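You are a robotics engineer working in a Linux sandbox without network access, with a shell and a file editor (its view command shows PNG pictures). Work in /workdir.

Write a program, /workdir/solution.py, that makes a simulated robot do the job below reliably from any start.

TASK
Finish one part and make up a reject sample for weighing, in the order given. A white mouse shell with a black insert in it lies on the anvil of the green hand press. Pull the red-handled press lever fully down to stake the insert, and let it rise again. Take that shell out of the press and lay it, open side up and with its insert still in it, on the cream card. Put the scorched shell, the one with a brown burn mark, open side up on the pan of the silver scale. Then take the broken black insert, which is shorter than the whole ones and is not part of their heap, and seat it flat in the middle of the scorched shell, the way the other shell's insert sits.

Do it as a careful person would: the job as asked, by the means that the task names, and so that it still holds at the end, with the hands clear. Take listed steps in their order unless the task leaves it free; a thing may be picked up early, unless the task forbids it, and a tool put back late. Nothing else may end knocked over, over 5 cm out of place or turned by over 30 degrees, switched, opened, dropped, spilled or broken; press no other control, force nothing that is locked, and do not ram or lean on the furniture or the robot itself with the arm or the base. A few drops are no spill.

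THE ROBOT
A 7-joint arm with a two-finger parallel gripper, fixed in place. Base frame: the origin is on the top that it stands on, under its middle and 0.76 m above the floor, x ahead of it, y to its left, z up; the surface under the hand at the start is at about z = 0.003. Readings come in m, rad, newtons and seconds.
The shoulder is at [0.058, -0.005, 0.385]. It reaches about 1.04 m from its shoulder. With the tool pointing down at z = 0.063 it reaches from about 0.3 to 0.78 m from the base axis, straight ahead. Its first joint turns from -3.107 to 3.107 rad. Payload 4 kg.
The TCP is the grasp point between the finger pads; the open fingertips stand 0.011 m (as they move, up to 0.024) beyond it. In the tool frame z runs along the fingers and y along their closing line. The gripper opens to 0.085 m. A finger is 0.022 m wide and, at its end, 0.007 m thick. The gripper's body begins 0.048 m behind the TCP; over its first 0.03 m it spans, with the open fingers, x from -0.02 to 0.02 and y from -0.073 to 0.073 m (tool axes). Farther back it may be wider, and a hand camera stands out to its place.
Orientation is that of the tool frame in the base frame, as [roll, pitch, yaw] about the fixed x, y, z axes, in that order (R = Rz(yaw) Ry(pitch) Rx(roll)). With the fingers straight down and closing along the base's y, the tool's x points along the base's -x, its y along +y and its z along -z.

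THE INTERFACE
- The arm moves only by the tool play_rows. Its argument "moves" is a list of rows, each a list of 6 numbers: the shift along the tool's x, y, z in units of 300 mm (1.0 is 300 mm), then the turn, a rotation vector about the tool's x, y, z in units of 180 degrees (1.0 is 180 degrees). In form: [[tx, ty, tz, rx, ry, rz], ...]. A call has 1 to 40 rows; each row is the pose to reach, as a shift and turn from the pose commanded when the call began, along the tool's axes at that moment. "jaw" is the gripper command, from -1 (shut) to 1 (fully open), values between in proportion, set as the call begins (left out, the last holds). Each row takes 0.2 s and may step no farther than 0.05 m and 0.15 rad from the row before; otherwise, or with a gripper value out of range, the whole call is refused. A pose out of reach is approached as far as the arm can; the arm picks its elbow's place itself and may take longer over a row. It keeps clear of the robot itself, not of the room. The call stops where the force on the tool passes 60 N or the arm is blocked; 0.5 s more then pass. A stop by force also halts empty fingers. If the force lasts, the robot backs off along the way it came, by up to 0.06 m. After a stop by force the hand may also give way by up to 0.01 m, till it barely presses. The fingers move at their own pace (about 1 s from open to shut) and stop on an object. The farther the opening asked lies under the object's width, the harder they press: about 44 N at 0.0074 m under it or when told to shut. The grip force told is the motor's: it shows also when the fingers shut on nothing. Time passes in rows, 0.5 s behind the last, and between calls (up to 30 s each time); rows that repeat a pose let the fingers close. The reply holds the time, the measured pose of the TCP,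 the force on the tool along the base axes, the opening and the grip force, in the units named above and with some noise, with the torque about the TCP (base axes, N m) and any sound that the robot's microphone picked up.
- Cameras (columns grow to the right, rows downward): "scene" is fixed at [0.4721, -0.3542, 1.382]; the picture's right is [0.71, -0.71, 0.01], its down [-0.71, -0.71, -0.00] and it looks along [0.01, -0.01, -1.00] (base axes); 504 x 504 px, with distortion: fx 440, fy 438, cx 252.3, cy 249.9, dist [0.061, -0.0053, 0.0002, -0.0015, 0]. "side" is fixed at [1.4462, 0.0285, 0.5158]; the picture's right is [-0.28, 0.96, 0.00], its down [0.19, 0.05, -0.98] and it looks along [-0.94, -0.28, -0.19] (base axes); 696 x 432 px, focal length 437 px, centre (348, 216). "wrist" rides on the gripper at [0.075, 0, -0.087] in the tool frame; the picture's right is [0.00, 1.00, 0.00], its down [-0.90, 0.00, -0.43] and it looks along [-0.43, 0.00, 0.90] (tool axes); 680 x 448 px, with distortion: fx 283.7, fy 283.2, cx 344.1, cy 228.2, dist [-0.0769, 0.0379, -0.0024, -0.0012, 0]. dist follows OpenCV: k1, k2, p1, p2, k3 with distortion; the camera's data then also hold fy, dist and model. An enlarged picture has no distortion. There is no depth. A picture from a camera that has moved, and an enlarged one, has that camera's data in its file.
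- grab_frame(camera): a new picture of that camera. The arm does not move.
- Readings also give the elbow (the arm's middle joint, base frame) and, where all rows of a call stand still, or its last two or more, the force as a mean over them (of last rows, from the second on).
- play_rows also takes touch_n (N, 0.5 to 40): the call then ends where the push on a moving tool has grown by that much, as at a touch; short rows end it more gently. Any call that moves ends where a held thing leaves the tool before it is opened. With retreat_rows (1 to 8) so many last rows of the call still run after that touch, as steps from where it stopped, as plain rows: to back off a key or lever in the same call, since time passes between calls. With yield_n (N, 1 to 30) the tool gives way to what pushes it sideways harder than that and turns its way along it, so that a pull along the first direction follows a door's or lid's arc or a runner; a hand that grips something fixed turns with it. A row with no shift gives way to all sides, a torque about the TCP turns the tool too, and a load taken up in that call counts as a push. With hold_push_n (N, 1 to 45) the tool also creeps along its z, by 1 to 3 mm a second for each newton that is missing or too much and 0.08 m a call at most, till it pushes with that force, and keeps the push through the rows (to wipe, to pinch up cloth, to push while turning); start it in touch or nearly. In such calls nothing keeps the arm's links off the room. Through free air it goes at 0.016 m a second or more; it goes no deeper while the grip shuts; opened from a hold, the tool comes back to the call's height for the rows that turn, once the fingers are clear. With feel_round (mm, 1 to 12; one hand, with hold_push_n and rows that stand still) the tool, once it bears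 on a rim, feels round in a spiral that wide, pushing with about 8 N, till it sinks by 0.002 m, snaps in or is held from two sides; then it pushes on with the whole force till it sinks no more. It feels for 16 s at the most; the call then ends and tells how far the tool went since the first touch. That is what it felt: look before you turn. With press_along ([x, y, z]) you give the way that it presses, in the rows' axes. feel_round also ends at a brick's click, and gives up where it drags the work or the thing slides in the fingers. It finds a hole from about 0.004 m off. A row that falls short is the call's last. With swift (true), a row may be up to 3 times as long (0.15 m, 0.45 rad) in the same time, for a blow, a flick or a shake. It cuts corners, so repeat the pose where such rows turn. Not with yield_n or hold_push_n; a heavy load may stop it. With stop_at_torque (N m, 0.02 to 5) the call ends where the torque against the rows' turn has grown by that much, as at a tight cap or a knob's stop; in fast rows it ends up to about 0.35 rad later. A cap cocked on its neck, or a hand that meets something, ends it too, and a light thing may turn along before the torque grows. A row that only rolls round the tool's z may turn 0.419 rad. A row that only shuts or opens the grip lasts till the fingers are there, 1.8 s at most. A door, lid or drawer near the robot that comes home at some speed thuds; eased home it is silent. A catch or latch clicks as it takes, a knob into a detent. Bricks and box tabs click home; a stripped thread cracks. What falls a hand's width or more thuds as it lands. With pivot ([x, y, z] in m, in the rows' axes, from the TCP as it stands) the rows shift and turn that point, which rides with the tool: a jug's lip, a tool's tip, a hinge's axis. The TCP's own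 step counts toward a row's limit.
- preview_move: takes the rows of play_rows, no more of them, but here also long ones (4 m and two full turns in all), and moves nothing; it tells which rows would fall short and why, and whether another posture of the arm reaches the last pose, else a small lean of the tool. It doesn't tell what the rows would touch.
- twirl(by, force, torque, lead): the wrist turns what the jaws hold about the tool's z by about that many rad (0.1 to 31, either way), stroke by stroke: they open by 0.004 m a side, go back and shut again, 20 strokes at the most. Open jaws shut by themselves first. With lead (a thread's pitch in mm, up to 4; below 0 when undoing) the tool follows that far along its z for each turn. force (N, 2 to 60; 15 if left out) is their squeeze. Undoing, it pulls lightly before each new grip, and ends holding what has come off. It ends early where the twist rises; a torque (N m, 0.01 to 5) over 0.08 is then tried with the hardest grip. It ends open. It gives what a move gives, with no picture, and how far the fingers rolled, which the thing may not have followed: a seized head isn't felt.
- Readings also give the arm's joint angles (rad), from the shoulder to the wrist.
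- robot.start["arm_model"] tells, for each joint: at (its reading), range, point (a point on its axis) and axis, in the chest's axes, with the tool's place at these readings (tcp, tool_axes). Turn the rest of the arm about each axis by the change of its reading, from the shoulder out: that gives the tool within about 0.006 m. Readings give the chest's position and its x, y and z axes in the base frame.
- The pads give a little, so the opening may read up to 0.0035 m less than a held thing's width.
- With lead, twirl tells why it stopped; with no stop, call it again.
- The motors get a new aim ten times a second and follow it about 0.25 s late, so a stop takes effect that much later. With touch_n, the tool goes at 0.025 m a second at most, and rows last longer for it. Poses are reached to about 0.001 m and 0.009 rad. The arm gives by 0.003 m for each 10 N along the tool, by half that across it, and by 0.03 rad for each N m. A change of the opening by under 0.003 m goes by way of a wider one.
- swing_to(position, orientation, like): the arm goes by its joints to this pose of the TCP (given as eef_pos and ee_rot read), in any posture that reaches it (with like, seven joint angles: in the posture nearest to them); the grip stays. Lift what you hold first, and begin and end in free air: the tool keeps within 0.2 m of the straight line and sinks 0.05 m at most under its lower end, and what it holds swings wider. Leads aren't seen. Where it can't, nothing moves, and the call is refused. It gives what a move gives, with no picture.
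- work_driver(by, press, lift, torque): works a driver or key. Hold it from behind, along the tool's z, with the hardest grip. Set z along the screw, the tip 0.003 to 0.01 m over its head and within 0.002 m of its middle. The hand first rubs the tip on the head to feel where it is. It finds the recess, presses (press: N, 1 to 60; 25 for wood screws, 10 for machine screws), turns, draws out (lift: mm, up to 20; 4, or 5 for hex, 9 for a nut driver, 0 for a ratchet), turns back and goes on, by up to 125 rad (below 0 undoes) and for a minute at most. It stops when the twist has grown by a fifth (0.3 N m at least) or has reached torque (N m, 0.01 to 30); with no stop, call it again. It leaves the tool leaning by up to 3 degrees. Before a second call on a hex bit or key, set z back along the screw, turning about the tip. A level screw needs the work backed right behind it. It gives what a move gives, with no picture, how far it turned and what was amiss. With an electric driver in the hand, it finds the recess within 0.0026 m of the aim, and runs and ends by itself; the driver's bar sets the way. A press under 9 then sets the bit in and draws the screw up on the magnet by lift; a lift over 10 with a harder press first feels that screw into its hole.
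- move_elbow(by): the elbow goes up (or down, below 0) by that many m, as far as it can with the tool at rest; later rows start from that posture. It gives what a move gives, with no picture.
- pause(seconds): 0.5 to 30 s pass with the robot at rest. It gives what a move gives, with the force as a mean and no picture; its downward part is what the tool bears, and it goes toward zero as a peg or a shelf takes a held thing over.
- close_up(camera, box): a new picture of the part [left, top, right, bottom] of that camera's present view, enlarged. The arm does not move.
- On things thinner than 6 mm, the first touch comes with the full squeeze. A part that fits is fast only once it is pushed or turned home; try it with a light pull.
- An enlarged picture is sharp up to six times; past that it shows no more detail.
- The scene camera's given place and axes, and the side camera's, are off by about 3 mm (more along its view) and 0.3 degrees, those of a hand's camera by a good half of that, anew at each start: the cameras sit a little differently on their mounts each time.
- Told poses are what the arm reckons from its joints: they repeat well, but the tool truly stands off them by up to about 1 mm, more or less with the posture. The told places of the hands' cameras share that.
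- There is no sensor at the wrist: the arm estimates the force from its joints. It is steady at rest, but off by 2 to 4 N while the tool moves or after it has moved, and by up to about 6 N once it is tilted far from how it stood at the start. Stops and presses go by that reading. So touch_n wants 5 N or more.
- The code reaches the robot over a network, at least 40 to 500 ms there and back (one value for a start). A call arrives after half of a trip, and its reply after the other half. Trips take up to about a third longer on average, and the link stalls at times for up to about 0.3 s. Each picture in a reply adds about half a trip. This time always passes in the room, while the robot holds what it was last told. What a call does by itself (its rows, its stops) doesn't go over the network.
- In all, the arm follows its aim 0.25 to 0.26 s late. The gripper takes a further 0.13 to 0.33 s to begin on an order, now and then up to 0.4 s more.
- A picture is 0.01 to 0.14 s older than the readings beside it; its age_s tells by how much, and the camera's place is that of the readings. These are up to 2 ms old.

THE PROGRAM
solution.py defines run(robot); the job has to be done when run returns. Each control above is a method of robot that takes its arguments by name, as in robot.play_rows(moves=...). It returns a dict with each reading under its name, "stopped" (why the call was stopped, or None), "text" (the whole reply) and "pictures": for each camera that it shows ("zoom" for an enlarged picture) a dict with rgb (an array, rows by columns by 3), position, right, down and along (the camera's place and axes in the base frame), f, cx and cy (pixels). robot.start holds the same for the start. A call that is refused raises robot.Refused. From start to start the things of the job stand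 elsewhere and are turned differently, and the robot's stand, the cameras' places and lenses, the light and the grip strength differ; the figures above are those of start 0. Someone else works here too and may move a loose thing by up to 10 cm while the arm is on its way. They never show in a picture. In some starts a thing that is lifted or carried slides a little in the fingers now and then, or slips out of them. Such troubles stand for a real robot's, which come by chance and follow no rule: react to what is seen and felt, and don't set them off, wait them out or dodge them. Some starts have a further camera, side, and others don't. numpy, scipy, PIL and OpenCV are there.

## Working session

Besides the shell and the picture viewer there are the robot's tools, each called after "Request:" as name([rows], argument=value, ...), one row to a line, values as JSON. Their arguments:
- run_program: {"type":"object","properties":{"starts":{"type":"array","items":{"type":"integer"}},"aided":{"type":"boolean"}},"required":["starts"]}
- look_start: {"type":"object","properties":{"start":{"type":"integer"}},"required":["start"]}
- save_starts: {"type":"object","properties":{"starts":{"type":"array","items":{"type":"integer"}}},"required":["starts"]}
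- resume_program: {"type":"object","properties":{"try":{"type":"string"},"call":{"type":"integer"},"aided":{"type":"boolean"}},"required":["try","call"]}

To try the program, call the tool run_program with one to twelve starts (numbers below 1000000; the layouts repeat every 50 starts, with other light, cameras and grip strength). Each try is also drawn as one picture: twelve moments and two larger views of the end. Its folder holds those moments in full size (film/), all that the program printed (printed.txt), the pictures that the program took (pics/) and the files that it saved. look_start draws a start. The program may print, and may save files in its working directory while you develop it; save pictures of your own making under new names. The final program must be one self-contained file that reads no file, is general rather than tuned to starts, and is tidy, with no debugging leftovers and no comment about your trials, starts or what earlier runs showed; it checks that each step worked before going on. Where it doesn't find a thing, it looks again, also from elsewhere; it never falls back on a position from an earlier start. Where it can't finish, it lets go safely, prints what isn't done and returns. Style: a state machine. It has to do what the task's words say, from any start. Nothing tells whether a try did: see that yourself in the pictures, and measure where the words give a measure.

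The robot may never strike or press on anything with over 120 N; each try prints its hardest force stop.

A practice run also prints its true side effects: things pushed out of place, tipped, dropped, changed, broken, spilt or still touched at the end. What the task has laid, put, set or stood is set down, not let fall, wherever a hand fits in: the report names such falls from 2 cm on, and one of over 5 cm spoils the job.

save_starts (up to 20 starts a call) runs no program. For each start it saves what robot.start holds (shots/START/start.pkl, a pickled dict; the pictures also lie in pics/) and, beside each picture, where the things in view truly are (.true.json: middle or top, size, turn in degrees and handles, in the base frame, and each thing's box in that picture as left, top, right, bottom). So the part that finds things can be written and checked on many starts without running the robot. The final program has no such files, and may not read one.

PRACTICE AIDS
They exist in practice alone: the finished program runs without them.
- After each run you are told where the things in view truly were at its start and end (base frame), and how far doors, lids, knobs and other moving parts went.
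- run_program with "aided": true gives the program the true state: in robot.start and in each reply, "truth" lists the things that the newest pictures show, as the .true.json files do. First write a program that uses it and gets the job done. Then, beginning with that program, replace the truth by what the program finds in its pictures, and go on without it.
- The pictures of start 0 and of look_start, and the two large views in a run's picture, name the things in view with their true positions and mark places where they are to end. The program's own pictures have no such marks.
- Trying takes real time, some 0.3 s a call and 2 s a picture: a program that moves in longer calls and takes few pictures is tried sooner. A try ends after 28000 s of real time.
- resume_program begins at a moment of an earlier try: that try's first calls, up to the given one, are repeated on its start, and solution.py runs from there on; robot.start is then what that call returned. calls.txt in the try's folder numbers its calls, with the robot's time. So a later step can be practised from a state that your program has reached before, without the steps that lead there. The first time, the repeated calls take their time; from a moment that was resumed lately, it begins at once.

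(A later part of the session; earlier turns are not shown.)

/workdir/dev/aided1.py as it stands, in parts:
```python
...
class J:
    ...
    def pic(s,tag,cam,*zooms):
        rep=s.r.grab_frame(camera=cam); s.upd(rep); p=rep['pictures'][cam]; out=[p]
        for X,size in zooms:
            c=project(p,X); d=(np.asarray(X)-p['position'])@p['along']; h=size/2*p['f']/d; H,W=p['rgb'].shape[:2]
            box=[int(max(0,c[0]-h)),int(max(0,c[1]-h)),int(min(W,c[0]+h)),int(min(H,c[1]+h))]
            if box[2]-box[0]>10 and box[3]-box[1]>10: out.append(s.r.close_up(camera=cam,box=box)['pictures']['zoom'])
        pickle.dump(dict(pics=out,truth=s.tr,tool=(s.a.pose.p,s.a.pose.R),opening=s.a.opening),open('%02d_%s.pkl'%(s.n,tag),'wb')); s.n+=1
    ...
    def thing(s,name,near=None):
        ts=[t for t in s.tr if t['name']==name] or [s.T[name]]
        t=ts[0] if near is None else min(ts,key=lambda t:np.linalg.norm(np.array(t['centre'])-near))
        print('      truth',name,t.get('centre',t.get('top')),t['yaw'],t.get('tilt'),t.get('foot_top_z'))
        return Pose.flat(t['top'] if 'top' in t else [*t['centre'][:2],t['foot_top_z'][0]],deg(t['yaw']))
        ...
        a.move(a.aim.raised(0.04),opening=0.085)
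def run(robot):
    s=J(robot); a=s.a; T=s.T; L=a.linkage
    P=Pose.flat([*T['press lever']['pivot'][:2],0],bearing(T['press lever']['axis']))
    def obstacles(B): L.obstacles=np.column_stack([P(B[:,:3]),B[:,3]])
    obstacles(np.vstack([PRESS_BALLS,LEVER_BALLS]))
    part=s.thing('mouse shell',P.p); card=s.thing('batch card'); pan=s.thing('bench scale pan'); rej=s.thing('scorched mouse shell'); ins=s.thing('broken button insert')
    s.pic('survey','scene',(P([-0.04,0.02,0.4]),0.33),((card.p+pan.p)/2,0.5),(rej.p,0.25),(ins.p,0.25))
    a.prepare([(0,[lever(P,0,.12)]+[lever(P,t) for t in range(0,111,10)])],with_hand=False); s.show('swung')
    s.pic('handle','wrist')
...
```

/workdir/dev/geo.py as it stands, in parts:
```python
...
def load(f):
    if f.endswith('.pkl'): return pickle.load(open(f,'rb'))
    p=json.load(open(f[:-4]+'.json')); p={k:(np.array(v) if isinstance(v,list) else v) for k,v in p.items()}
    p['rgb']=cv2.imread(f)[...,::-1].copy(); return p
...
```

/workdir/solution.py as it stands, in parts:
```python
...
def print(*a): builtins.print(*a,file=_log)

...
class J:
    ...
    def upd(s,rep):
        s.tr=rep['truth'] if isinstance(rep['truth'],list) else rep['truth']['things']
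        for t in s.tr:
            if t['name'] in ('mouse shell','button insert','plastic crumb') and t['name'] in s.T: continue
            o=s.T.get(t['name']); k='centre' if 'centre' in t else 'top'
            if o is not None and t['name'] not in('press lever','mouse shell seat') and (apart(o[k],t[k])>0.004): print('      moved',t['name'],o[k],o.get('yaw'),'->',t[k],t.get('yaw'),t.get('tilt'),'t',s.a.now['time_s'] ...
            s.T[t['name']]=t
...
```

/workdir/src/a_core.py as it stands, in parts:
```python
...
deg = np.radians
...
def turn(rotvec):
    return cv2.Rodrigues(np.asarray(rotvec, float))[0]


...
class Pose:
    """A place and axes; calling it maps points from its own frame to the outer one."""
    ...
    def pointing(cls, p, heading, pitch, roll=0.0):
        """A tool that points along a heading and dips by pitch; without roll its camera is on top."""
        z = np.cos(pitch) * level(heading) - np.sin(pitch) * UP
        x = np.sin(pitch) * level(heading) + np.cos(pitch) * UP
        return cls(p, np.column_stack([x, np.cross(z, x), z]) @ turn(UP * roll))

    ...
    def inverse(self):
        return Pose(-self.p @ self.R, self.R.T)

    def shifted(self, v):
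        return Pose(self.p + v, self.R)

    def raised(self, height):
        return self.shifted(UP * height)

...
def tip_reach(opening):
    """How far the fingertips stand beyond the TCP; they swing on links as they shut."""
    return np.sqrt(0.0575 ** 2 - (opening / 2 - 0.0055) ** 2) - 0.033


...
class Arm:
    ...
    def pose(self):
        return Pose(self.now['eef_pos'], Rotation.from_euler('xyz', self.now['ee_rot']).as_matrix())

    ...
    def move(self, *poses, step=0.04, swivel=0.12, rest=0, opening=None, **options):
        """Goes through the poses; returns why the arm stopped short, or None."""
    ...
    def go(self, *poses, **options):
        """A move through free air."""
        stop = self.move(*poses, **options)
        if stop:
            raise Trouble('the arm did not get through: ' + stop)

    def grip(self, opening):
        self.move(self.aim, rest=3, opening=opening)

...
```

Request:
run_program(starts=[2,3,4,11,30,7], aided=true)

```text
start 2: the program ran to its end; ended at 180 s after 110 calls; force stops 0; side effects: none; picture: runs/012_start2/film.png
truly, at the start (base frame, m): press lever middle [0.606, -0.625, 0.364], turned to -0.0 degrees (shut 0.0, open 110.0); mouse shell middle [0.537, -0.595, 0.129], turned -49.0 degrees; batch card middle [0.354, -0.452, 0.003], turned -45.0 degrees; scorched mouse shell middle [0.612, -0.132, 0.014], turned -63.0 degrees; bench scale pan top [0.494, -0.298, 0.021], turned -45.0 degrees; broken button insert middle [0.48, -0.092, 0.002], turned 130.0 degrees; mouse shell seat top [0.612, -0.132, 0.002], turned -63.0 degrees
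truly, at the end (base frame, m): press lever middle [0.606, -0.625, 0.364], turned to -0.0 degrees (shut 0.0, open 110.0); mouse shell middle [0.355, -0.45, 0.018], turned -45.0 degrees; batch card middle [0.354, -0.452, 0.003], turned -45.0 degrees; scorched mouse shell middle [0.49, -0.297, 0.035], turned -109.0 degrees; bench scale pan top [0.494, -0.298, 0.021], turned -45.0 degrees; broken button insert middle [0.479, -0.104, 0.002], turned 135.0 degrees; mouse shell seat top [0.49, -0.297, 0.023], turned -109.0 degrees; bench scale middle [0.481, -0.311, 0.012], turned -45.0 degrees; button insert middle [0.345, -0.236, 0.03], turned -126.0 degrees; button insert middle [0.34, -0.224, 0.034], turned -145.0 degrees; button insert middle [0.412, -0.181, 0.016], turned -156.0 degrees; bench scale tare button middle [0.459, -0.411, 0.022], slid to -0.0 (shut 0.0, open 0.002); button insert middle [0.398, -0.195, 0.01], turned 80.0 degrees; button insert middle [0.349, -0.224, 0.023], turned -120.0 degrees; button insert middle [0.357, -0.234, 0.015], turned -115.0 degrees; button insert middle [0.435, -0.169, 0.011], turned 46.0 degrees
truly, parts that move: press lever turns from 0 (shut) to 110 (open) degrees: -0 at the start, -0 to 105.3 on the way, -0 at the end; press ram slides from 0 (shut) to 31 (open) mm: 0 at the start, 0 to 29.3 on the way, 0 at the end; bench scale tare button slides from 0 (shut) to 2 (open) mm: -0 at the start, -0 to -0 on the way, -0 at the end

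start 3: the program ran to its end; ended at 178 s after 117 calls; force stops 0; side effects: none; picture: runs/012_start3/film.png
truly, at the start (base frame, m): press lever middle [0.642, -0.661, 0.364], turned to -0.0 degrees (shut 0.0, open 110.0); mouse shell middle [0.572, -0.63, 0.129], turned -49.0 degrees; batch card middle [0.389, -0.488, 0.003], turned -45.0 degrees; scorched mouse shell middle [0.658, -0.244, 0.014], turned 143.0 degrees; bench scale pan top [0.529, -0.334, 0.021], turned -45.0 degrees; broken button insert middle [0.624, -0.072, 0.002], turned -60.0 degrees; mouse shell seat top [0.658, -0.244, 0.002], turned 143.0 degrees
truly, at the end (base frame, m): press lever middle [0.642, -0.661, 0.364], turned to -0.0 degrees (shut 0.0, open 110.0); mouse shell middle [0.389, -0.489, 0.018], turned -46.0 degrees; batch card middle [0.389, -0.488, 0.003], turned -45.0 degrees; scorched mouse shell middle [0.529, -0.335, 0.035], turned 119.0 degrees; bench scale pan top [0.529, -0.334, 0.021], turned -45.0 degrees; broken button insert middle [0.532, -0.34, 0.025], turned 119.0 degrees; mouse shell seat top [0.529, -0.335, 0.023], turned 119.0 degrees; bench scale middle [0.516, -0.346, 0.012], turned -45.0 degrees; button insert middle [0.38, -0.272, 0.03], turned -126.0 degrees; button insert middle [0.375, -0.259, 0.034], turned -145.0 degrees; button insert middle [0.447, -0.216, 0.016], turned -156.0 degrees; bench scale tare button middle [0.494, -0.446, 0.022], slid to -0.0 (shut 0.0, open 0.002); button insert middle [0.433, -0.23, 0.01], turned 80.0 degrees; button insert middle [0.384, -0.259, 0.023], turned -120.0 degrees; button insert middle [0.392, -0.27, 0.015], turned -115.0 degrees; button insert middle [0.471, -0.205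, 0.011], turned 46.0 degrees
truly, parts that move: press lever turns from 0 (shut) to 110 (open) degrees: -0 at the start, -0 to 104.9 on the way, -0 at the end; press ram slides from 0 (shut) to 31 (open) mm: 0 at the start, 0 to 29.2 on the way, 0 at the end; bench scale tare button slides from 0 (shut) to 2 (open) mm: -0 at the start, -0 to -0 on the way, -0 at the end

start 4: the program ran to its end; ended at 190 s after 111 calls; force stops 0; side effects: none; picture: runs/012_start4/film.png
truly, at the start (base frame, m): press lever middle [0.571, -0.59, 0.364], turned to -0.0 degrees (shut 0.0, open 110.0); mouse shell middle [0.501, -0.56, 0.129], turned -49.0 degrees; batch card middle [0.302, -0.4, 0.003], turned 141.0 degrees; scorched mouse shell middle [0.572, -0.107, 0.014], turned -109.0 degrees; bench scale pan top [0.458, -0.263, 0.021], turned -45.0 degrees; broken button insert middle [0.52, 0.009, 0.002], turned -162.0 degrees; mouse shell seat top [0.572, -0.107, 0.002], turned -109.0 degrees
truly, at the end (base frame, m): press lever middle [0.571, -0.59, 0.364], turned to -0.0 degrees (shut 0.0, open 110.0); mouse shell middle [0.301, -0.398, 0.018], turned -39.0 degrees; batch card middle [0.302, -0.4, 0.003], turned 142.0 degrees; scorched mouse shell middle [0.457, -0.261, 0.035], turned -108.0 degrees; bench scale pan top [0.458, -0.263, 0.021], turned -45.0 degrees; broken button insert middle [0.459, -0.255, 0.025], turned -109.0 degrees; mouse shell seat top [0.457, -0.261, 0.023], turned -108.0 degrees; bench scale middle [0.445, -0.276, 0.012], turned -45.0 degrees; button insert middle [0.309, -0.201, 0.03], turned -126.0 degrees; button insert middle [0.304, -0.189, 0.034], turned -145.0 degrees; bench scale tare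 button middle [0.424, -0.375, 0.022], slid to -0.0 (shut 0.0, open 0.002); button insert middle [0.377, -0.146, 0.016], turned -156.0 degrees; button insert middle [0.313, -0.189, 0.023], turned -121.0 degrees; button insert middle [0.362, -0.159, 0.01], turned 80.0 degrees; button insert middle [0.321, -0.199, 0.015], turned -115.0 degrees; button insert middle [0.318, -0.182, 0.02], turned -11.0 degrees
truly, parts that move: press lever turns from 0 (shut) to 110 (open) degrees: -0 at the start, -0 to 105.3 on the way, -0 at the end; press ram slides from 0 (shut) to 31 (open) mm: 0 at the start, 0 to 29.3 on the way, 0 at the end; bench scale tare button slides from 0 (shut) to 2 (open) mm: -0 at the start, -0 to -0 on the way, -0 at the end

start 11: the program ran to its end; ended at 172 s after 111 calls; force stops 0; side effects: none; picture: runs/012_start11/film.png
truly, at the start (base frame, m): press lever middle [0.697, 0.677, 0.364], turned to -0.0 degrees (shut 0.0, open 110.0); mouse shell middle [0.666, 0.607, 0.129], turned 41.0 degrees; batch card middle [0.511, 0.423, 0.003], turned 56.0 degrees; scorched mouse shell middle [0.222, 0.682, 0.014], turned -81.0 degrees; bench scale pan top [0.369, 0.564, 0.021], turned 45.0 degrees; broken button insert middle [0.148, 0.552, 0.002], turned 6.0 degrees; mouse shell seat top [0.222, 0.682, 0.002], turned -81.0 degrees
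truly, at the end (base frame, m): press lever middle [0.697, 0.677, 0.364], turned to -0.0 degrees (shut 0.0, open 110.0); mouse shell middle [0.511, 0.423, 0.018], turned 55.0 degrees; batch card middle [0.511, 0.423, 0.003], turned 56.0 degrees; scorched mouse shell middle [0.367, 0.565, 0.035], turned -81.0 degrees; bench scale pan top [0.369, 0.564, 0.021], turned 45.0 degrees; broken button insert middle [0.245, 0.572, 0.005], turned -34.0 degrees; mouse shell seat top [0.367, 0.565, 0.023], turned -81.0 degrees; bench scale middle [0.382, 0.551, 0.012], turned 45.0 degrees; button insert middle [0.307, 0.415, 0.03], turned -36.0 degrees; button insert middle [0.295, 0.41, 0.034], turned -55.0 degrees; button insert middle [0.252, 0.483, 0.016], turned -66.0 degrees; bench scale tare button middle [0.482, 0.53, 0.022], slid to -0.0 (shut 0.0, open 0.002); button insert middle [0.266, 0.468, 0.01], turned 170.0 degrees; button insert middle [0.295, 0.419, 0.023], turned -31.0 degrees; button insert middle [0.305, 0.427, 0.015], turned -26.0 degrees; button insert middle [0.288, 0.424, 0.02], turned 79.0 degrees
truly, parts that move: press lever turns from 0 (shut) to 110 (open) degrees: -0 at the start, -0 to 105.1 on the way, -0 at the end; press ram slides from 0 (shut) to 31 (open) mm: 0 at the start, 0 to 29.2 on the way, 0 at the end; bench scale tare button slides from 0 (shut) to 2 (open) mm: -0 at the start, -0 to -0 on the way, -0 at the end

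start 30: the program ran to its end; ended at 225 s after 117 calls; force stops 0; side effects: none; picture: runs/012_start30/film.png
truly, at the start (base frame, m): press lever middle [0.571, -0.59, 0.364], turned to -0.0 degrees (shut 0.0, open 110.0); mouse shell middle [0.501, -0.559, 0.129], turned -49.0 degrees; batch card middle [0.27, -0.38, 0.003], turned 135.0 degrees; scorched mouse shell middle [0.561, -0.143, 0.014], turned -45.0 degrees; bench scale pan top [0.458, -0.263, 0.021], turned -45.0 degrees; broken button insert middle [0.457, -0.028, 0.002], turned 44.0 degrees; mouse shell seat top [0.561, -0.143, 0.002], turned -45.0 degrees
truly, at the end (base frame, m): press lever middle [0.571, -0.59, 0.364], turned to -0.0 degrees (shut 0.0, open 110.0); mouse shell middle [0.271, -0.38, 0.018], turned -45.0 degrees; batch card middle [0.27, -0.38, 0.003], turned 135.0 degrees; scorched mouse shell middle [0.456, -0.265, 0.035], turned -68.0 degrees; bench scale pan top [0.458, -0.263, 0.021], turned -45.0 degrees; broken button insert middle [0.453, -0.259, 0.025], turned -68.0 degrees; mouse shell seat top [0.456, -0.265, 0.023], turned -68.0 degrees; bench scale middle [0.446, -0.276, 0.012], turned -45.0 degrees; button insert middle [0.309, -0.201, 0.03], turned -126.0 degrees; button insert middle [0.304, -0.188, 0.034], turned -145.0 degrees; bench scale tare button middle [0.424, -0.375, 0.022], slid to -0.0 (shut 0.0, open 0.002); button insert middle [0.377, -0.145, 0.016], turned -156.0 degrees; button insert middle [0.362, -0.159, 0.01], turned 80.0 degrees; button insert middle [0.313, -0.188, 0.023], turned -120.0 degrees; button insert middle [0.321, -0.199, 0.015], turned -115.0 degrees; button insert middle [0.318, -0.182,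 0.02], turned -11.0 degrees
truly, parts that move: press lever turns from 0 (shut) to 110 (open) degrees: -0 at the start, -0 to 105.3 on the way, -0 at the end; press ram slides from 0 (shut) to 31 (open) mm: 0 at the start, 0 to 29.3 on the way, 0 at the end; bench scale tare button slides from 0 (shut) to 2 (open) mm: -0 at the start, -0 to -0 on the way, -0 at the end

start 7: the program ran to its end; ended at 195 s after 129 calls; force stops 0; side effects: none; picture: runs/012_start7/film.png
truly, at the start (base frame, m): press lever middle [0.606, -0.625, 0.364], turned to -0.0 degrees (shut 0.0, open 110.0); mouse shell middle [0.537, -0.595, 0.129], turned -49.0 degrees; batch card middle [0.354, -0.452, 0.003], turned -45.0 degrees; scorched mouse shell middle [0.603, -0.162, 0.014], turned 158.0 degrees; bench scale pan top [0.494, -0.298, 0.021], turned -45.0 degrees; broken button insert middle [0.516, -0.081, 0.002], turned 147.0 degrees; mouse shell seat top [0.603, -0.162, 0.002], turned 158.0 degrees
truly, at the end (base frame, m): press lever middle [0.606, -0.625, 0.364], turned to -0.0 degrees (shut 0.0, open 110.0); mouse shell middle [0.355, -0.452, 0.018], turned -45.0 degrees; batch card middle [0.354, -0.452, 0.003], turned -45.0 degrees; scorched mouse shell middle [0.494, -0.298, 0.035], turned 158.0 degrees; bench scale pan top [0.494, -0.298, 0.021], turned -45.0 degrees; broken button insert middle [0.5, -0.303, 0.028], turned 158.0 degrees; mouse shell seat top [0.494, -0.298, 0.023], turned 158.0 degrees; bench scale middle [0.481, -0.311, 0.012], turned -45.0 degrees; button insert middle [0.345, -0.236, 0.03], turned -126.0 degrees; button insert middle [0.34, -0.224, 0.034], turned -145.0 degrees; button insert middle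 [0.412, -0.181, 0.016], turned -156.0 degrees; bench scale tare button middle [0.459, -0.411, 0.022], slid to -0.0 (shut 0.0, open 0.002); button insert middle [0.398, -0.195, 0.01], turned 80.0 degrees; button insert middle [0.349, -0.224, 0.023], turned -120.0 degrees; button insert middle [0.357, -0.234, 0.015], turned -115.0 degrees; button insert middle [0.435, -0.169, 0.011], turned 46.0 degrees
truly, parts that move: press lever turns from 0 (shut) to 110 (open) degrees: -0 at the start, -0 to 105.2 on the way, -0 at the end; press ram slides from 0 (shut) to 31 (open) mm: 0 at the start, 0 to 29.3 on the way, 0 at the end; bench scale tare button slides from 0 (shut) to 2 (open) mm: -0 at the start, -0 to -0 on the way, -0 at the end
```

```bash
cd /workdir; for n in 2 11 7; do echo == $n; sed -n '/^touch/,$p' runs/012_start$n/log.txt | cut -c1-200 | sed 's/; the commanded.*//'; done; grep -h 'moved\|left' runs/012_start*/log.txt | grep -v 'broken' | cut -c1-150 | head -40
```

```text
== 2
touch      t 149 err [0. 0. 0.] F [-0.6, 1.0, 0.7] op 0.038 0.1 q [-0.41  0.97 -0.3   1.92 -2.4  -0.37 -1.34]  stopped in row 7: the force on the tool changed by as much as was asked
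[ 0.4766 -0.0869  0.0227]
shut       t 152 err [-0.1  0.1  0.4] F [-0.4, 0.2, 2.9] op 0.0275 27.1 q [-0.41  0.96 -0.3   1.92 -2.4  -0.36 -1.34]  
0.0242
lift       t 153 err [-0.7  0.1 -0.1] F [-0.7, 0.0, -1.2] op 0.0275 26.7 q [-0.48  0.85 -0.4   1.93 -2.46 -0.49 -1.28]  
      truth broken button insert [0.48, -0.093, 0.057] 130.0 1 [0.054, 0.059]
[ 0.4749 -0.0871  0.0788]
carried    t 156 err [0. 0. 0.] F [-0.2, 0.3, -1.6] op 0.02 0.0 q [-0.7   0.92 -0.57  1.86 -2.3  -0.61 -0.72] ['stopped in row 7: the held thing left the tool
      moved broken button insert [0.48, -0.093, 0.057] 130.0 -> [0.479, -0.104, 0.002] 135.0 0 t 159.1
      truth broken button insert [0.479, -0.104, 0.002] 135.0 0 [0.0, 0.004]
      truth scorched mouse shell [0.493, -0.299, 0.035] -109.0 0 [0.021, 0.049]
[ 0.4977 -0.2854  0.0807]
probe 0 0 [ 0.1  0.3 25.8] 1.6
      truth broken button insert [0.479, -0.104, 0.002] 135.0 0 [0.0, 0.004]
      truth broken button insert [0.479, -0.104, 0.002] 135.0 0 [0.0, 0.004]
      truth scorched mouse shell [0.49, -0.297, 0.035] -109.0 0 [0.021, 0.049]
== 11
touch      t 141 err [0. 0. 0.] F [-0.9, 0.2, 1.0] op 0.0388 0.1 q [ 1.23  1.12 -0.32  1.4   0.45  0.7  -1.62]  stopped in row 7: the force on the tool changed by as much as was asked
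[0.1544 0.5531 0.0228]
shut       t 144 err [-0.6 -0.3  0.1] F [0.0, 0.4, 1.8] op 0.0277 28.6 q [ 1.23  1.11 -0.31  1.42  0.46  0.68 -1.63]  
0.0239
lift       t 145 err [-0.2 -0.5 -0.2] F [-0.5, 0.1, -0.6] op 0.0277 27.4 q [ 1.21  1.01 -0.35  1.42  0.42  0.78 -1.6 ]  
      truth broken button insert [0.148, 0.551, 0.057] 6.0 0 [0.055, 0.059]
[0.154  0.5519 0.0786]
carried    t 148 err [0. 0. 0.] F [0.1, 0.3, -0.6] op 0.0175 0.2 q [ 1.14  1.04 -0.22  1.3   0.25  0.83 -1.94] ['stopped in row 8: the held thing left the tool
      moved broken button insert [0.148, 0.551, 0.057] 6.0 -> [0.245, 0.572, 0.005] -34.0 180 t 150.7
      truth broken button insert [0.245, 0.572, 0.005] -34.0 180 [0.003, 0.007]
      truth scorched mouse shell [0.37, 0.566, 0.035] -81.0 0 [0.021, 0.049]
[0.3666 0.5802 0.0796]
probe 0 0 [-0.6 -0.1 25.9] 2.0
      truth broken button insert [0.245, 0.572, 0.005] -34.0 180 [0.003, 0.007]
      truth broken button insert [0.245, 0.572, 0.005] -34.0 180 [0.003, 0.007]
      truth scorched mouse shell [0.367, 0.565, 0.035] -81.0 0 [0.021, 0.049]
== 7
touch      t 142 err [0. 0. 0.] F [-0.4, 1.6, 2.4] op 0.0376 0.0 q [ 0.08  0.99  0.38  1.83  2.4  -0.48  0.24]  stopped in row 6: the force on the tool changed by as much as was asked
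[ 0.5101 -0.0773  0.023 ]
shut       t 146 err [ 0.3 -0.3  0.3] F [-0.5, 0.8, 3.9] op 0.0276 36.2 q [ 0.07  0.98  0.37  1.83  2.4  -0.47  0.26]  
0.0244
lift       t 147 err [-0.6 -0.1  0.1] F [-0.6, 1.6, -1.4] op 0.0276 35.9 q [ 0.14  0.87  0.47  1.84  2.46 -0.59  0.2 ]  
      truth broken button insert [0.515, -0.081, 0.057] 147.0 1 [0.055, 0.059]
[ 0.5099 -0.0777  0.079 ]
carried    t 149 err [-0.3 -0.1 -0.3] F [-1.3, 0.5, -0.7] op 0.0276 36.5 q [-0.35  0.96  0.43  1.57  2.61 -0.73  0.65]  
      moved broken button insert [0.515, -0.081, 0.057] 147.0 -> [0.512, -0.306, 0.058] 158.0 1 t 150.4
      truth broken button insert [0.512, -0.306, 0.058] 158.0 1 [0.055, 0.06]
      truth scorched mouse shell [0.495, -0.299, 0.035] 159.0 0 [0.021, 0.049]
[ 0.5075 -0.3037  0.0801]
probe 0 0 [-0.5  0.1 31.3] 6.9
probe 1 0 [ 1.6 -0.2 31.3] 6.9
probe -1 0 [-1.5 -0.1 31.5] 7.1
probe 0 1 [ 0.   1.6 31.7] 7.3
probe 0 -1 [-0.2 -1.1 31.3] 6.9
probe 1 1 [ 1.2  1.1 31.4] 7.0
probe -1 -1 [-0.9 -1.1 31.4] 7.0
probe 1 -1 [ 1.1 -1.1 31.7] 7.3
probe -1 1 [-1.2  1.7 31.4] 7.0
      moved broken button insert [0.512, -0.306, 0.058] 158.0 -> [0.5, -0.303, 0.03] 159.0 1 t 178.7
      truth broken button insert [0.5, -0.303, 0.028] 158.0 13 [0.023, 0.033]
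      truth broken button insert [0.5, -0.303, 0.028] 158.0 13 [0.023, 0.033]
      truth scorched mouse shell [0.494, -0.298, 0.035] 158.0 0 [0.021, 0.049]
      moved scorched mouse shell [0.222, 0.683, 0.063] -80.0 -> [0.368, 0.565, 0.062] -80.0 2 t 112.8
carried    t 148 err [0. 0. 0.] F [0.1, 0.3, -0.6] op 0.0175 0.2 q [ 1.14  1.04 -0.22  1.3   0.25  0.83 -1.94] ['stopped in row 8: the held thing left
      moved scorched mouse shell [0.611, -0.133, 0.058] -64.0 -> [0.491, -0.298, 0.058] -109.0 1 t 110.8
carried    t 156 err [0. 0. 0.] F [-0.2, 0.3, -1.6] op 0.02 0.0 q [-0.7   0.92 -0.57  1.86 -2.3  -0.61 -0.72] ['stopped in row 7: the held thing left 
      moved scorched mouse shell [0.659, -0.245, 0.062] 142.0 -> [0.53, -0.336, 0.062] 119.0 2 t 109.3
      moved scorched mouse shell [0.56, -0.145, 0.058] -46.0 -> [0.457, -0.265, 0.058] -68.0 0 t 135.1
      moved scorched mouse shell [0.572, -0.106, 0.061] -108.0 -> [0.458, -0.261, 0.061] -109.0 2 t 119.5
      moved scorched mouse shell [0.604, -0.163, 0.062] 159.0 -> [0.495, -0.298, 0.062] 159.0 2 t 106.9
```

```bash
cd /workdir; tail -28 runs/012_start2/calls.txt | tr '\n' ';'; echo; tail -42 runs/012_start7/calls.txt | tr '\n' ';'; echo;  tail -26 runs/012_start11/calls.txt | tr '\n' ';'; cat > dev/lk.py <<'E'
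import pickle,sys,glob,cv2,numpy as np
# lk.py out cols width  file:idx ...
out,cols,w=sys.argv[1],int(sys.argv[2]),int(sys.argv[3]); ims=[]
for a in sys.argv[4:]:
    f,i=(a.split(':')+['-1'])[:2]
    for g in sorted(glob.glob(f)):
        d=pickle.load(open(g,'rb')); im=(d['pics'][int(i)] if 'pics' in d else d)['rgb'][...,::-1]
        h=int(round(im.shape[0]*w/im.shape[1])); im=cv2.resize(im,(w,h),interpolation=cv2.INTER_AREA if w<im.shape[1] else cv2.INTER_CUBIC)
        cv2.putText(im,'/'.join(g.split('/')[-2:])[:-4],(4,14),0,0.45,(0,255,255),1); ims.append(im)
rows=[]
for i in range(0,len(ims),cols):
    r=ims[i:i+cols]; h=max(x.shape[0] for x in r)
    r=[cv2.copyMakeBorder(x,0,h-x.shape[0],0,0,0) for x in r]+[np.zeros((h,w,3),np.uint8)]*(cols-len(r))
    rows.append(np.hstack(r))
cv2.imwrite(out,np.vstack(rows))
E
ls runs/012_start7; python3 dev/lk.py /tmp/m.png 3 660 'runs/012_start7/*'{_anvil,_laid,_pan,_onpan,_inhand,_pins,_seating}.pkl 'runs/012_start3/*'{_seating,_seated}.pkl
```

```text
83 145.4 s grab_frame;84 145.6 s close_up;85 146.6 s play_rows;86 148.7 s play_rows;87 149.6 s play_rows;88 152.1 s play_rows;89 153.2 s play_rows;90 153.4 s grab_frame;91 153.7 s close_up;92 155.8 s play_rows;93 159.1 s play_rows;94 159.2 s grab_frame;95 159.5 s close_up;96 160.5 s play_rows;97 163.8 s play_rows;98 163.9 s grab_frame;99 164.2 s close_up;100 166.0 s play_rows;101 166.2 s grab_frame;102 166.4 s close_up;103 168.2 s play_rows;104 170.7 s play_rows;105 173.7 s swing_to;106 176.7 s swing_to;107 176.8 s grab_frame;108 177.1 s close_up;109 177.4 s close_up;110 179.7 s play_rows;
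88 140.6 s play_rows;89 142.5 s play_rows;90 143.3 s play_rows;91 145.7 s play_rows;92 146.7 s play_rows;93 146.8 s grab_frame;94 147.1 s close_up;95 149.4 s play_rows;96 150.4 s play_rows;97 150.6 s grab_frame;98 150.8 s close_up;99 151.7 s play_rows;100 154.0 s play_rows;101 154.8 s play_rows;102 156.9 s play_rows;103 157.8 s play_rows;104 160.2 s play_rows;105 161.0 s play_rows;106 163.2 s play_rows;107 164.1 s play_rows;108 166.3 s play_rows;109 167.1 s play_rows;110 169.2 s play_rows;111 170.1 s play_rows;112 172.6 s play_rows;113 173.4 s play_rows;114 175.5 s play_rows;115 176.4 s play_rows;116 178.7 s play_rows;117 178.8 s grab_frame;118 179.0 s close_up;119 180.9 s play_rows;120 181.1 s grab_frame;121 181.3 s close_up;122 183.0 s play_rows;123 185.6 s play_rows;124 188.9 s swing_to;125 192.2 s swing_to;126 192.3 s grab_frame;127 192.5 s close_up;128 192.7 s close_up;129 195.0 s play_rows;
86 139.0 s play_rows;87 141.2 s play_rows;88 142.1 s play_rows;89 144.2 s play_rows;90 145.3 s play_rows;91 145.6 s grab_frame;92 145.9 s close_up;93 148.3 s play_rows;94 150.7 s play_rows;95 150.9 s grab_frame;96 151.2 s close_up;97 152.4 s play_rows;98 155.8 s play_rows;99 156.0 s grab_frame;100 156.4 s close_up;101 158.4 s play_rows;102 158.6 s grab_frame;103 159.0 s close_up;104 161.0 s play_rows;105 163.4 s play_rows;106 166.4 s swing_to;107 169.4 s swing_to;108 169.6 s grab_frame;109 170.0 s close_up;110 170.3 s close_up;111 171.8 s play_rows;00_survey.pkl
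01_handle.pkl
02_down.pkl
03_down.pkl
04_handle_after.pkl
05_card.pkl
06_anvil.pkl
07_pregrasp_press.pkl
08_held_press.pkl
09_carry_press.pkl
10_carry_press.pkl
11_carry_press.pkl
12_carry_press.pkl
13_carry_scene.pkl
14_laid.pkl
15_pan.pkl
16_reject.pkl
17_pregrasp_table.pkl
18_held_table.pkl
19_carry_table.pkl
20_carry_table.pkl
21_carry_table.pkl
22_carry_scene.pkl
23_onpan.pkl
24_insert.pkl
25_preinsert.pkl
26_inhand.pkl
27_pins.pkl
28_seating.pkl
29_released.pkl
30_seated.pkl
calls.txt
film
film.png
log.txt
pics
printed.txt
solution.py
```

View /tmp/m.png

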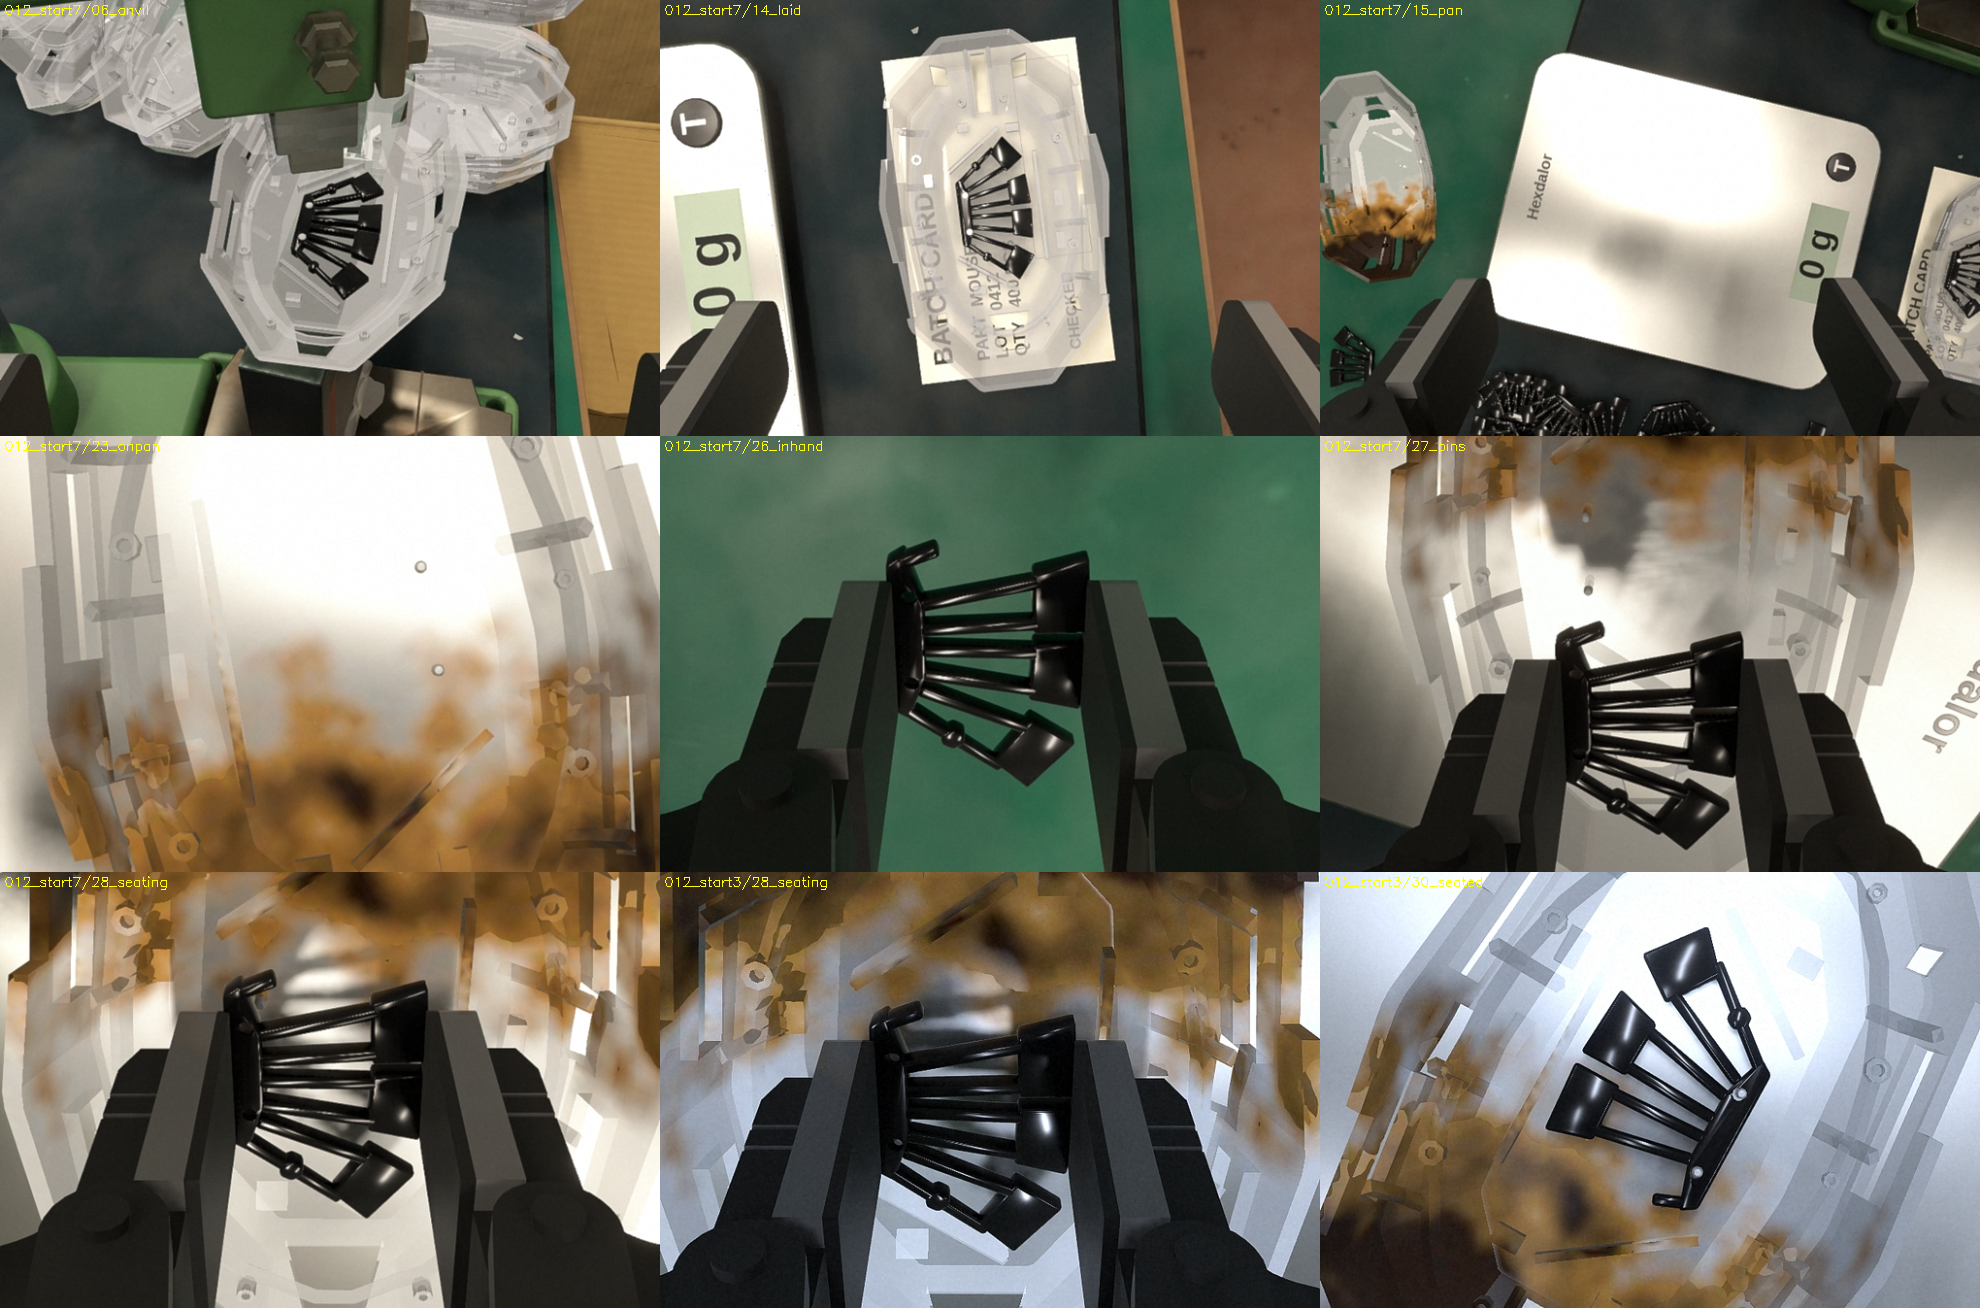

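```bash
cd /workdir/dev && python3 - <<'E'
s=open('aided1.py').read()
open('aidlib.py','w').write(s[:s.index('def run(robot)')])
E
cat > r1.py <<'E'
def run(robot):
    print(list(robot.start))
    st=dict(robot.start)
    if 'arm_model' not in st: print('no model')
    s=J(robot); a=s.a
    s.pic('x','wrist'); rej=s.thing('scorched mouse shell'); z0=0.0244
    t=Pose.pointing(rej([0,0,z0]),deg(158.5),np.pi/2)
    a.move(t.raised(0.012))
    def loc(): return (rej.inverse()(a.pose.p)*1000).round(1)
    for k in range(5):
        a.now=robot.play_rows(moves=[[0]*6]); print('zero',loc())
    for k in range(3):
        a.now=robot.pause(seconds=1); print('pause',loc())
    for k in range(8):
        a.now=robot.play_rows(moves=[[0,0,(0.003 if k%2==0 else -0.003)/0.3,0,0,0]]*3); print('updown',loc())
    for dx,dy in ((0,0),(1.5,0),(-1.5,1),(0,-1.5)):
        u=t.shifted(rej.R@[dx/1000,dy/1000,0])
        a.move(u.raised(0.012)); a.move(u,step=0.001,touch_n=5); print('touch',loc())
        a.move(a.aim,rest=2,hold_push_n=5,feel_round=2); print('feel',loc(),a.now['stopped'],a.now['time_s'],a.now['text'].split('\n')[-1]); s.pic('x','wrist'); s.thing('scorched mouse shell'); s.thing('broken button insert')
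        a.move(a.aim.raised(0.008))
E
cat ../src/a_core.py aidlib.py r1.py > ../solution.py
```

```text
(no output)
```

Request:
resume_program(try="012_start7", call=96, aided=true)

```text
start 7: the program ran to its end; ended at 256 s after 38 calls; force stops 0; side effects: short insert is still touched; picture: runs/013_start7/film.png
truly, at the start (base frame, m): press lever middle [0.606, -0.625, 0.364], turned to -0.0 degrees (shut 0.0, open 110.0); mouse shell middle [0.537, -0.595, 0.129], turned -49.0 degrees; batch card middle [0.354, -0.452, 0.003], turned -45.0 degrees; scorched mouse shell middle [0.603, -0.162, 0.014], turned 158.0 degrees; bench scale pan top [0.494, -0.298, 0.021], turned -45.0 degrees; broken button insert middle [0.516, -0.081, 0.002], turned 147.0 degrees; mouse shell seat top [0.603, -0.162, 0.002], turned 158.0 degrees
truly, at the end (base frame, m): press lever middle [0.606, -0.625, 0.364], turned to -0.0 degrees (shut 0.0, open 110.0); mouse shell middle [0.355, -0.452, 0.018], turned -45.0 degrees; batch card middle [0.354, -0.452, 0.003], turned -45.0 degrees; scorched mouse shell middle [0.505, -0.298, 0.035], turned 162.0 degrees; bench scale pan top [0.494, -0.298, 0.021], turned -45.0 degrees; broken button insert middle [0.5, -0.297, 0.034], turned 159.0 degrees; mouse shell seat top [0.505, -0.298, 0.023], turned 162.0 degrees; bench scale middle [0.481, -0.311, 0.012], turned -45.0 degrees; bench scale tare button middle [0.459, -0.411, 0.022], slid to -0.0 (shut 0.0, open 0.002); button insert middle [0.435, -0.169, 0.011], turned 46.0 degrees; button insert middle [0.398, -0.195, 0.01], turned 80.0 degrees; button insert middle [0.371, -0.238, 0.005], turned -114.0 degrees; button insert middle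 [0.412, -0.181, 0.016], turned -156.0 degrees; button insert middle [0.44, -0.159, 0.008], turned -137.0 degrees; button insert middle [0.357, -0.234, 0.015], turned -115.0 degrees; button insert middle [0.345, -0.236, 0.03], turned -126.0 degrees
truly, parts that move: press lever turns from 0 (shut) to 110 (open) degrees: -0 at the start, -0 to 105.2 on the way, -0 at the end; press ram slides from 0 (shut) to 31 (open) mm: 0 at the start, 0 to 29.3 on the way, 0 at the end; bench scale tare button slides from 0 (shut) to 2 (open) mm: -0 at the start, -0 to -0 on the way, -0 at the end
['stopped', 'text', 'time_s', 'eef_pos', 'ee_rot', 'force', 'ft_torque', 'opening', 'grip_force', 'joint angles', 'elbow', "joints allow a turn about the tool's z of", 'chest position', 'chest axes', 'stops so far', 'truth', 'pictures', 'arm_model']
      truth scorched mouse shell [0.495, -0.299, 0.035] 159.0 0 [0.021, 0.049]
zero [-0.4  0.4 36.7]
zero [-0.4  0.4 36.6]
zero [-0.4  0.4 36.6]
zero [-0.4  0.4 36.6]
zero [-0.4  0.4 36.6]
pause [-0.4  0.4 36.6]
pause [-0.4  0.4 36.6]
pause [-0.4  0.4 36.6]
updown [-0.2  0.3 33.5]
updown [-0.4  0.1 36.5]
updown [-0.4  0.2 33.3]
updown [-0.4  0.  36.5]
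updown [-0.6  0.3 33.4]
updown [-0.6  0.3 36.4]
updown [-0.2  0.2 33.6]
updown [-0.3  0.1 36.4]
touch [-0.3  0.5 28.8]
feel [ 0.1 -2.3 28.3] None 191.8 stops so far: 1
      moved broken button insert [0.512, -0.306, 0.058] 158.0 -> [0.5, -0.299, 0.027] 158.0 1 t 191.8
      truth scorched mouse shell [0.494, -0.296, 0.035] 158.0 0 [0.021, 0.05]
      truth broken button insert [0.5, -0.299, 0.027] 158.0 1 [0.025, 0.029]
touch [ 0.8 -0.4 31.8]
feel [-0.1 -3.9 31.4] None 213.1 stops so far: 1
      moved scorched mouse shell [0.494, -0.296, 0.035] 158.0 -> [0.504, -0.297, 0.035] 159.0 0 t 213.1
      truth scorched mouse shell [0.504, -0.297, 0.035] 159.0 0 [0.021, 0.049]
      truth broken button insert [0.501, -0.297, 0.03] 158.0 1 [0.028, 0.032]
touch [-1.8  0.4 31.6]
feel [-4.1 -0.6 31.3] None 234.2 stops so far: 1
      moved broken button insert [0.501, -0.297, 0.03] 158.0 -> [0.504, -0.302, 0.03] 158.0 1 t 234.2
      truth scorched mouse shell [0.506, -0.3, 0.035] 159.0 0 [0.021, 0.049]
      truth broken button insert [0.504, -0.302, 0.03] 158.0 1 [0.028, 0.032]
touch [ 0.2 -0.5 31.6]
feel [-0.1 -3.8 29.2] None 255.3 stops so far: 1
      moved broken button insert [0.504, -0.302, 0.03] 158.0 -> [0.501, -0.297, 0.028] 160.0 1 t 255.3
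      truth scorched mouse shell [0.507, -0.299, 0.035] 163.0 0 [0.021, 0.049]
      truth broken button insert [0.501, -0.297, 0.028] 160.0 1 [0.025, 0.03]
```

```bash
cd /workdir/dev && cat > r2.py <<'E'
def run(robot):
    s=J(robot); a=s.a
    def st(tag):
        s.pic(tag,'wrist',(a.pose([0,0,0.022]),0.06)); t=[t for t in s.tr if t['name']=='broken button insert']; t=t[0] if t else None
        print(tag,a.now['time_s'],a.pose.p,a.opening,a.now['grip_force'],a.now['stopped'],t and ((a.pose.inverse()(t['centre'])*1000).round(1),t['yaw'],t['tilt']))
    p=a.pose
    a.move(p.raised(0.008)); st('low')
    for k in range(1,4):
        a.move(p.raised(0.008).shifted([0.02*k,0,0]),step=0.01); st('low')
    a.move(p.raised(0.008)); st('low')
    for h in (0.02,0.035,0.055):
        a.move(p.raised(h)); st('h')
    a.now=robot.pause(seconds=5); st('pause')
    for k in range(1,6):
        a.move(p.raised(0.055).shifted([0.02*k,0,0]),step=0.01); st('hi')
    a.move(Pose(a.aim.p,a.aim.R@turn([0,0,1.]))); st('turn')
E
cat ../src/a_core.py aidlib.py r2.py | sed "s/print('      moved'/0 and print('      moved'/" > ../solution.py
```

```text
(no output)
```

Request:
resume_program(try="012_start2", call=88, aided=true)

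```text
start 2: the program ran to its end; ended at 183 s after 45 calls; force stops 0; side effects: none; picture: runs/014_start2/film.png
truly, at the start (base frame, m): press lever middle [0.606, -0.625, 0.364], turned to -0.0 degrees (shut 0.0, open 110.0); mouse shell middle [0.537, -0.595, 0.129], turned -49.0 degrees; batch card middle [0.354, -0.452, 0.003], turned -45.0 degrees; scorched mouse shell middle [0.612, -0.132, 0.014], turned -63.0 degrees; bench scale pan top [0.494, -0.298, 0.021], turned -45.0 degrees; broken button insert middle [0.48, -0.092, 0.002], turned 130.0 degrees; mouse shell seat top [0.612, -0.132, 0.002], turned -63.0 degrees
truly, at the end (base frame, m): press lever middle [0.606, -0.625, 0.364], turned to -0.0 degrees (shut 0.0, open 110.0); mouse shell middle [0.355, -0.45, 0.018], turned -45.0 degrees; batch card middle [0.354, -0.452, 0.003], turned -45.0 degrees; scorched mouse shell middle [0.493, -0.299, 0.035], turned -109.0 degrees; bench scale pan top [0.494, -0.298, 0.021], turned -45.0 degrees; broken button insert middle [0.529, -0.093, 0.002], turned 130.0 degrees; mouse shell seat top [0.493, -0.299, 0.023], turned -109.0 degrees; button insert middle [0.44, -0.159, 0.008], turned -137.0 degrees; button insert middle [0.435, -0.169, 0.011], turned 46.0 degrees; button insert middle [0.417, -0.142, 0.02], turned -2.0 degrees; button insert middle [0.412, -0.142, 0.015], turned -79.0 degrees; button insert middle [0.416, -0.154, 0.005], turned 43.0 degrees; button insert middle [0.399, -0.113, 0.013], turned 119.0 degrees; button insert middle [0.39, -0.1, 0.037], turned 37.0 degrees; mouse shell middle [0.423, 0.015, 0.014], turned -152.0 degrees; button insert middle [0.383, -0.098, 0.032], turned 26.0 degrees
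truly, parts that move: press lever turns from 0 (shut) to 110 (open) degrees: -0 at the start, -0 to 105.3 on the way, -0 at the end; press ram slides from 0 (shut) to 31 (open) mm: 0 at the start, 0 to 29.3 on the way, 0 at the end; bench scale tare button slides from 0 (shut) to 2 (open) mm: -0 at the start, -0 to -0 on the way, -0 at the end
low 153.0 [ 0.4747 -0.0871  0.0313] 0.0275 27.0 None (array([-7.1,  0.9, 21.3]), 130.0, 1)
low 154.8 [ 0.4954 -0.0872  0.0316] 0.0275 27.2 None (array([-6.6,  0.5, 21.6]), 130.0, 1)
low 156.7 [ 0.5155 -0.0872  0.0318] 0.0275 27.2 None (array([-6.5,  0.4, 21.8]), 130.0, 1)
low 158.7 [ 0.5332 -0.0878  0.0323] 0.0195 0.0 stopped in row 3: the held thing left the tool; the commanded pose is now the measured one (array([-1.2, -6.5, 30.3]), 130.0, 0)
low 160.3 [ 0.4756 -0.0862  0.0325] 0.0195 0.2 None (array([-39.5,  36.4,  30.7]), 130.0, 0)
h 161.7 [ 0.4751 -0.0866  0.0441] 0.0195 0.1 None (array([-39.6,  37.2,  42.1]), 130.0, 0)
h 163.2 [ 0.4758 -0.0873  0.0591] 0.0195 0.0 None (array([-38.5,  37.1,  57.2]), 130.0, 0)
h 164.6 [ 0.4752 -0.0866  0.0791] 0.0195 0.0 None (array([-39.3,  37.1,  77.2]), 130.0, 0)
pause 170.8 [ 0.4755 -0.0864  0.079 ] 0.0195 0.1 None (array([-39.4,  36.8,  77. ]), 130.0, 0)
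hi 172.6 [ 0.496  -0.0866  0.0794] 0.0195 0.0 None (array([-26.1,  21.2,  77.4]), 130.0, 0)
hi 174.2 [ 0.5153 -0.0869  0.0792] 0.0195 0.1 None (array([-13.4,   6.7,  77.2]), 130.0, 0)
hi 176.1 [ 0.5357 -0.0864  0.0789] 0.0195 0.0 None (array([-0.7, -9.3, 76.9]), 130.0, 0)
hi 177.9 [ 0.5557 -0.0872  0.0793] 0.0195 0.1 None (array([ 13. , -24.8,  77.1]), 130.0, 0)
hi 179.7 [ 0.5758 -0.0875  0.0794] 0.0195 0.0 None (array([ 26.3, -39.8,  77. ]), 130.0, 0)
turn 182.7 [ 0.5757 -0.0876  0.0794] 0.0195 0.0 None (array([-19.3, -42.9,  77.4]), 130.0, 0)
```

```bash
cd /workdir/dev && cat > r3.py <<'E'
def run(robot):
    s=J(robot); a=s.a
    def st(tag):
        s.pic(tag,'wrist'); t=[t for t in s.tr if t['name']=='broken button insert']; t=t[0] if t else None
        print(tag,a.now['time_s'],a.pose.p,a.opening,a.now['grip_force'],(a.now['stopped'] or '')[:40],t and ((a.pose.inverse()(t['centre'])*1000).round(1),t['yaw'],t['tilt']))
    p=a.pose
    for n,op in enumerate((0.0,0.02,0.02)):
        a.grip(op); st('shut'); p=a.pose
        for h,d in ((0.008,0),(0.008,0.06),(0.008,0.12),(0.008,0),(0.03,0),(0.03,0.1),(0.008,0.03)):
            if a.move(p.raised(h).shifted([d,0,0]),step=0.015): break
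        st('end'); 
        if a.opening>0.026: a.move(Pose([*a.aim.p[:2],p.p[2]],p.R),step=0.004)
        a.grip(0.04); a.move(a.aim.raised(0.03)); s.pic('x','wrist'); ins=s.thing('broken button insert')
        at=Pose.pointing(ins([0.0063,0,tip_reach(0.038)]),ins.yaw,np.pi/2)
        a.go(at.raised(0.02),opening=0.038);a.go(at.raised(0.008)); a.move(at.raised(-0.005),step=0.002,touch_n=5)
        a.move(Pose([*at.p[:2],a.pose.p[2]+0.0009],at.R))
E
cat ../src/a_core.py aidlib.py r3.py | sed "s/print('      moved'/0 and print('      moved'/" > ../solution.py
```

```text
(no output)
```

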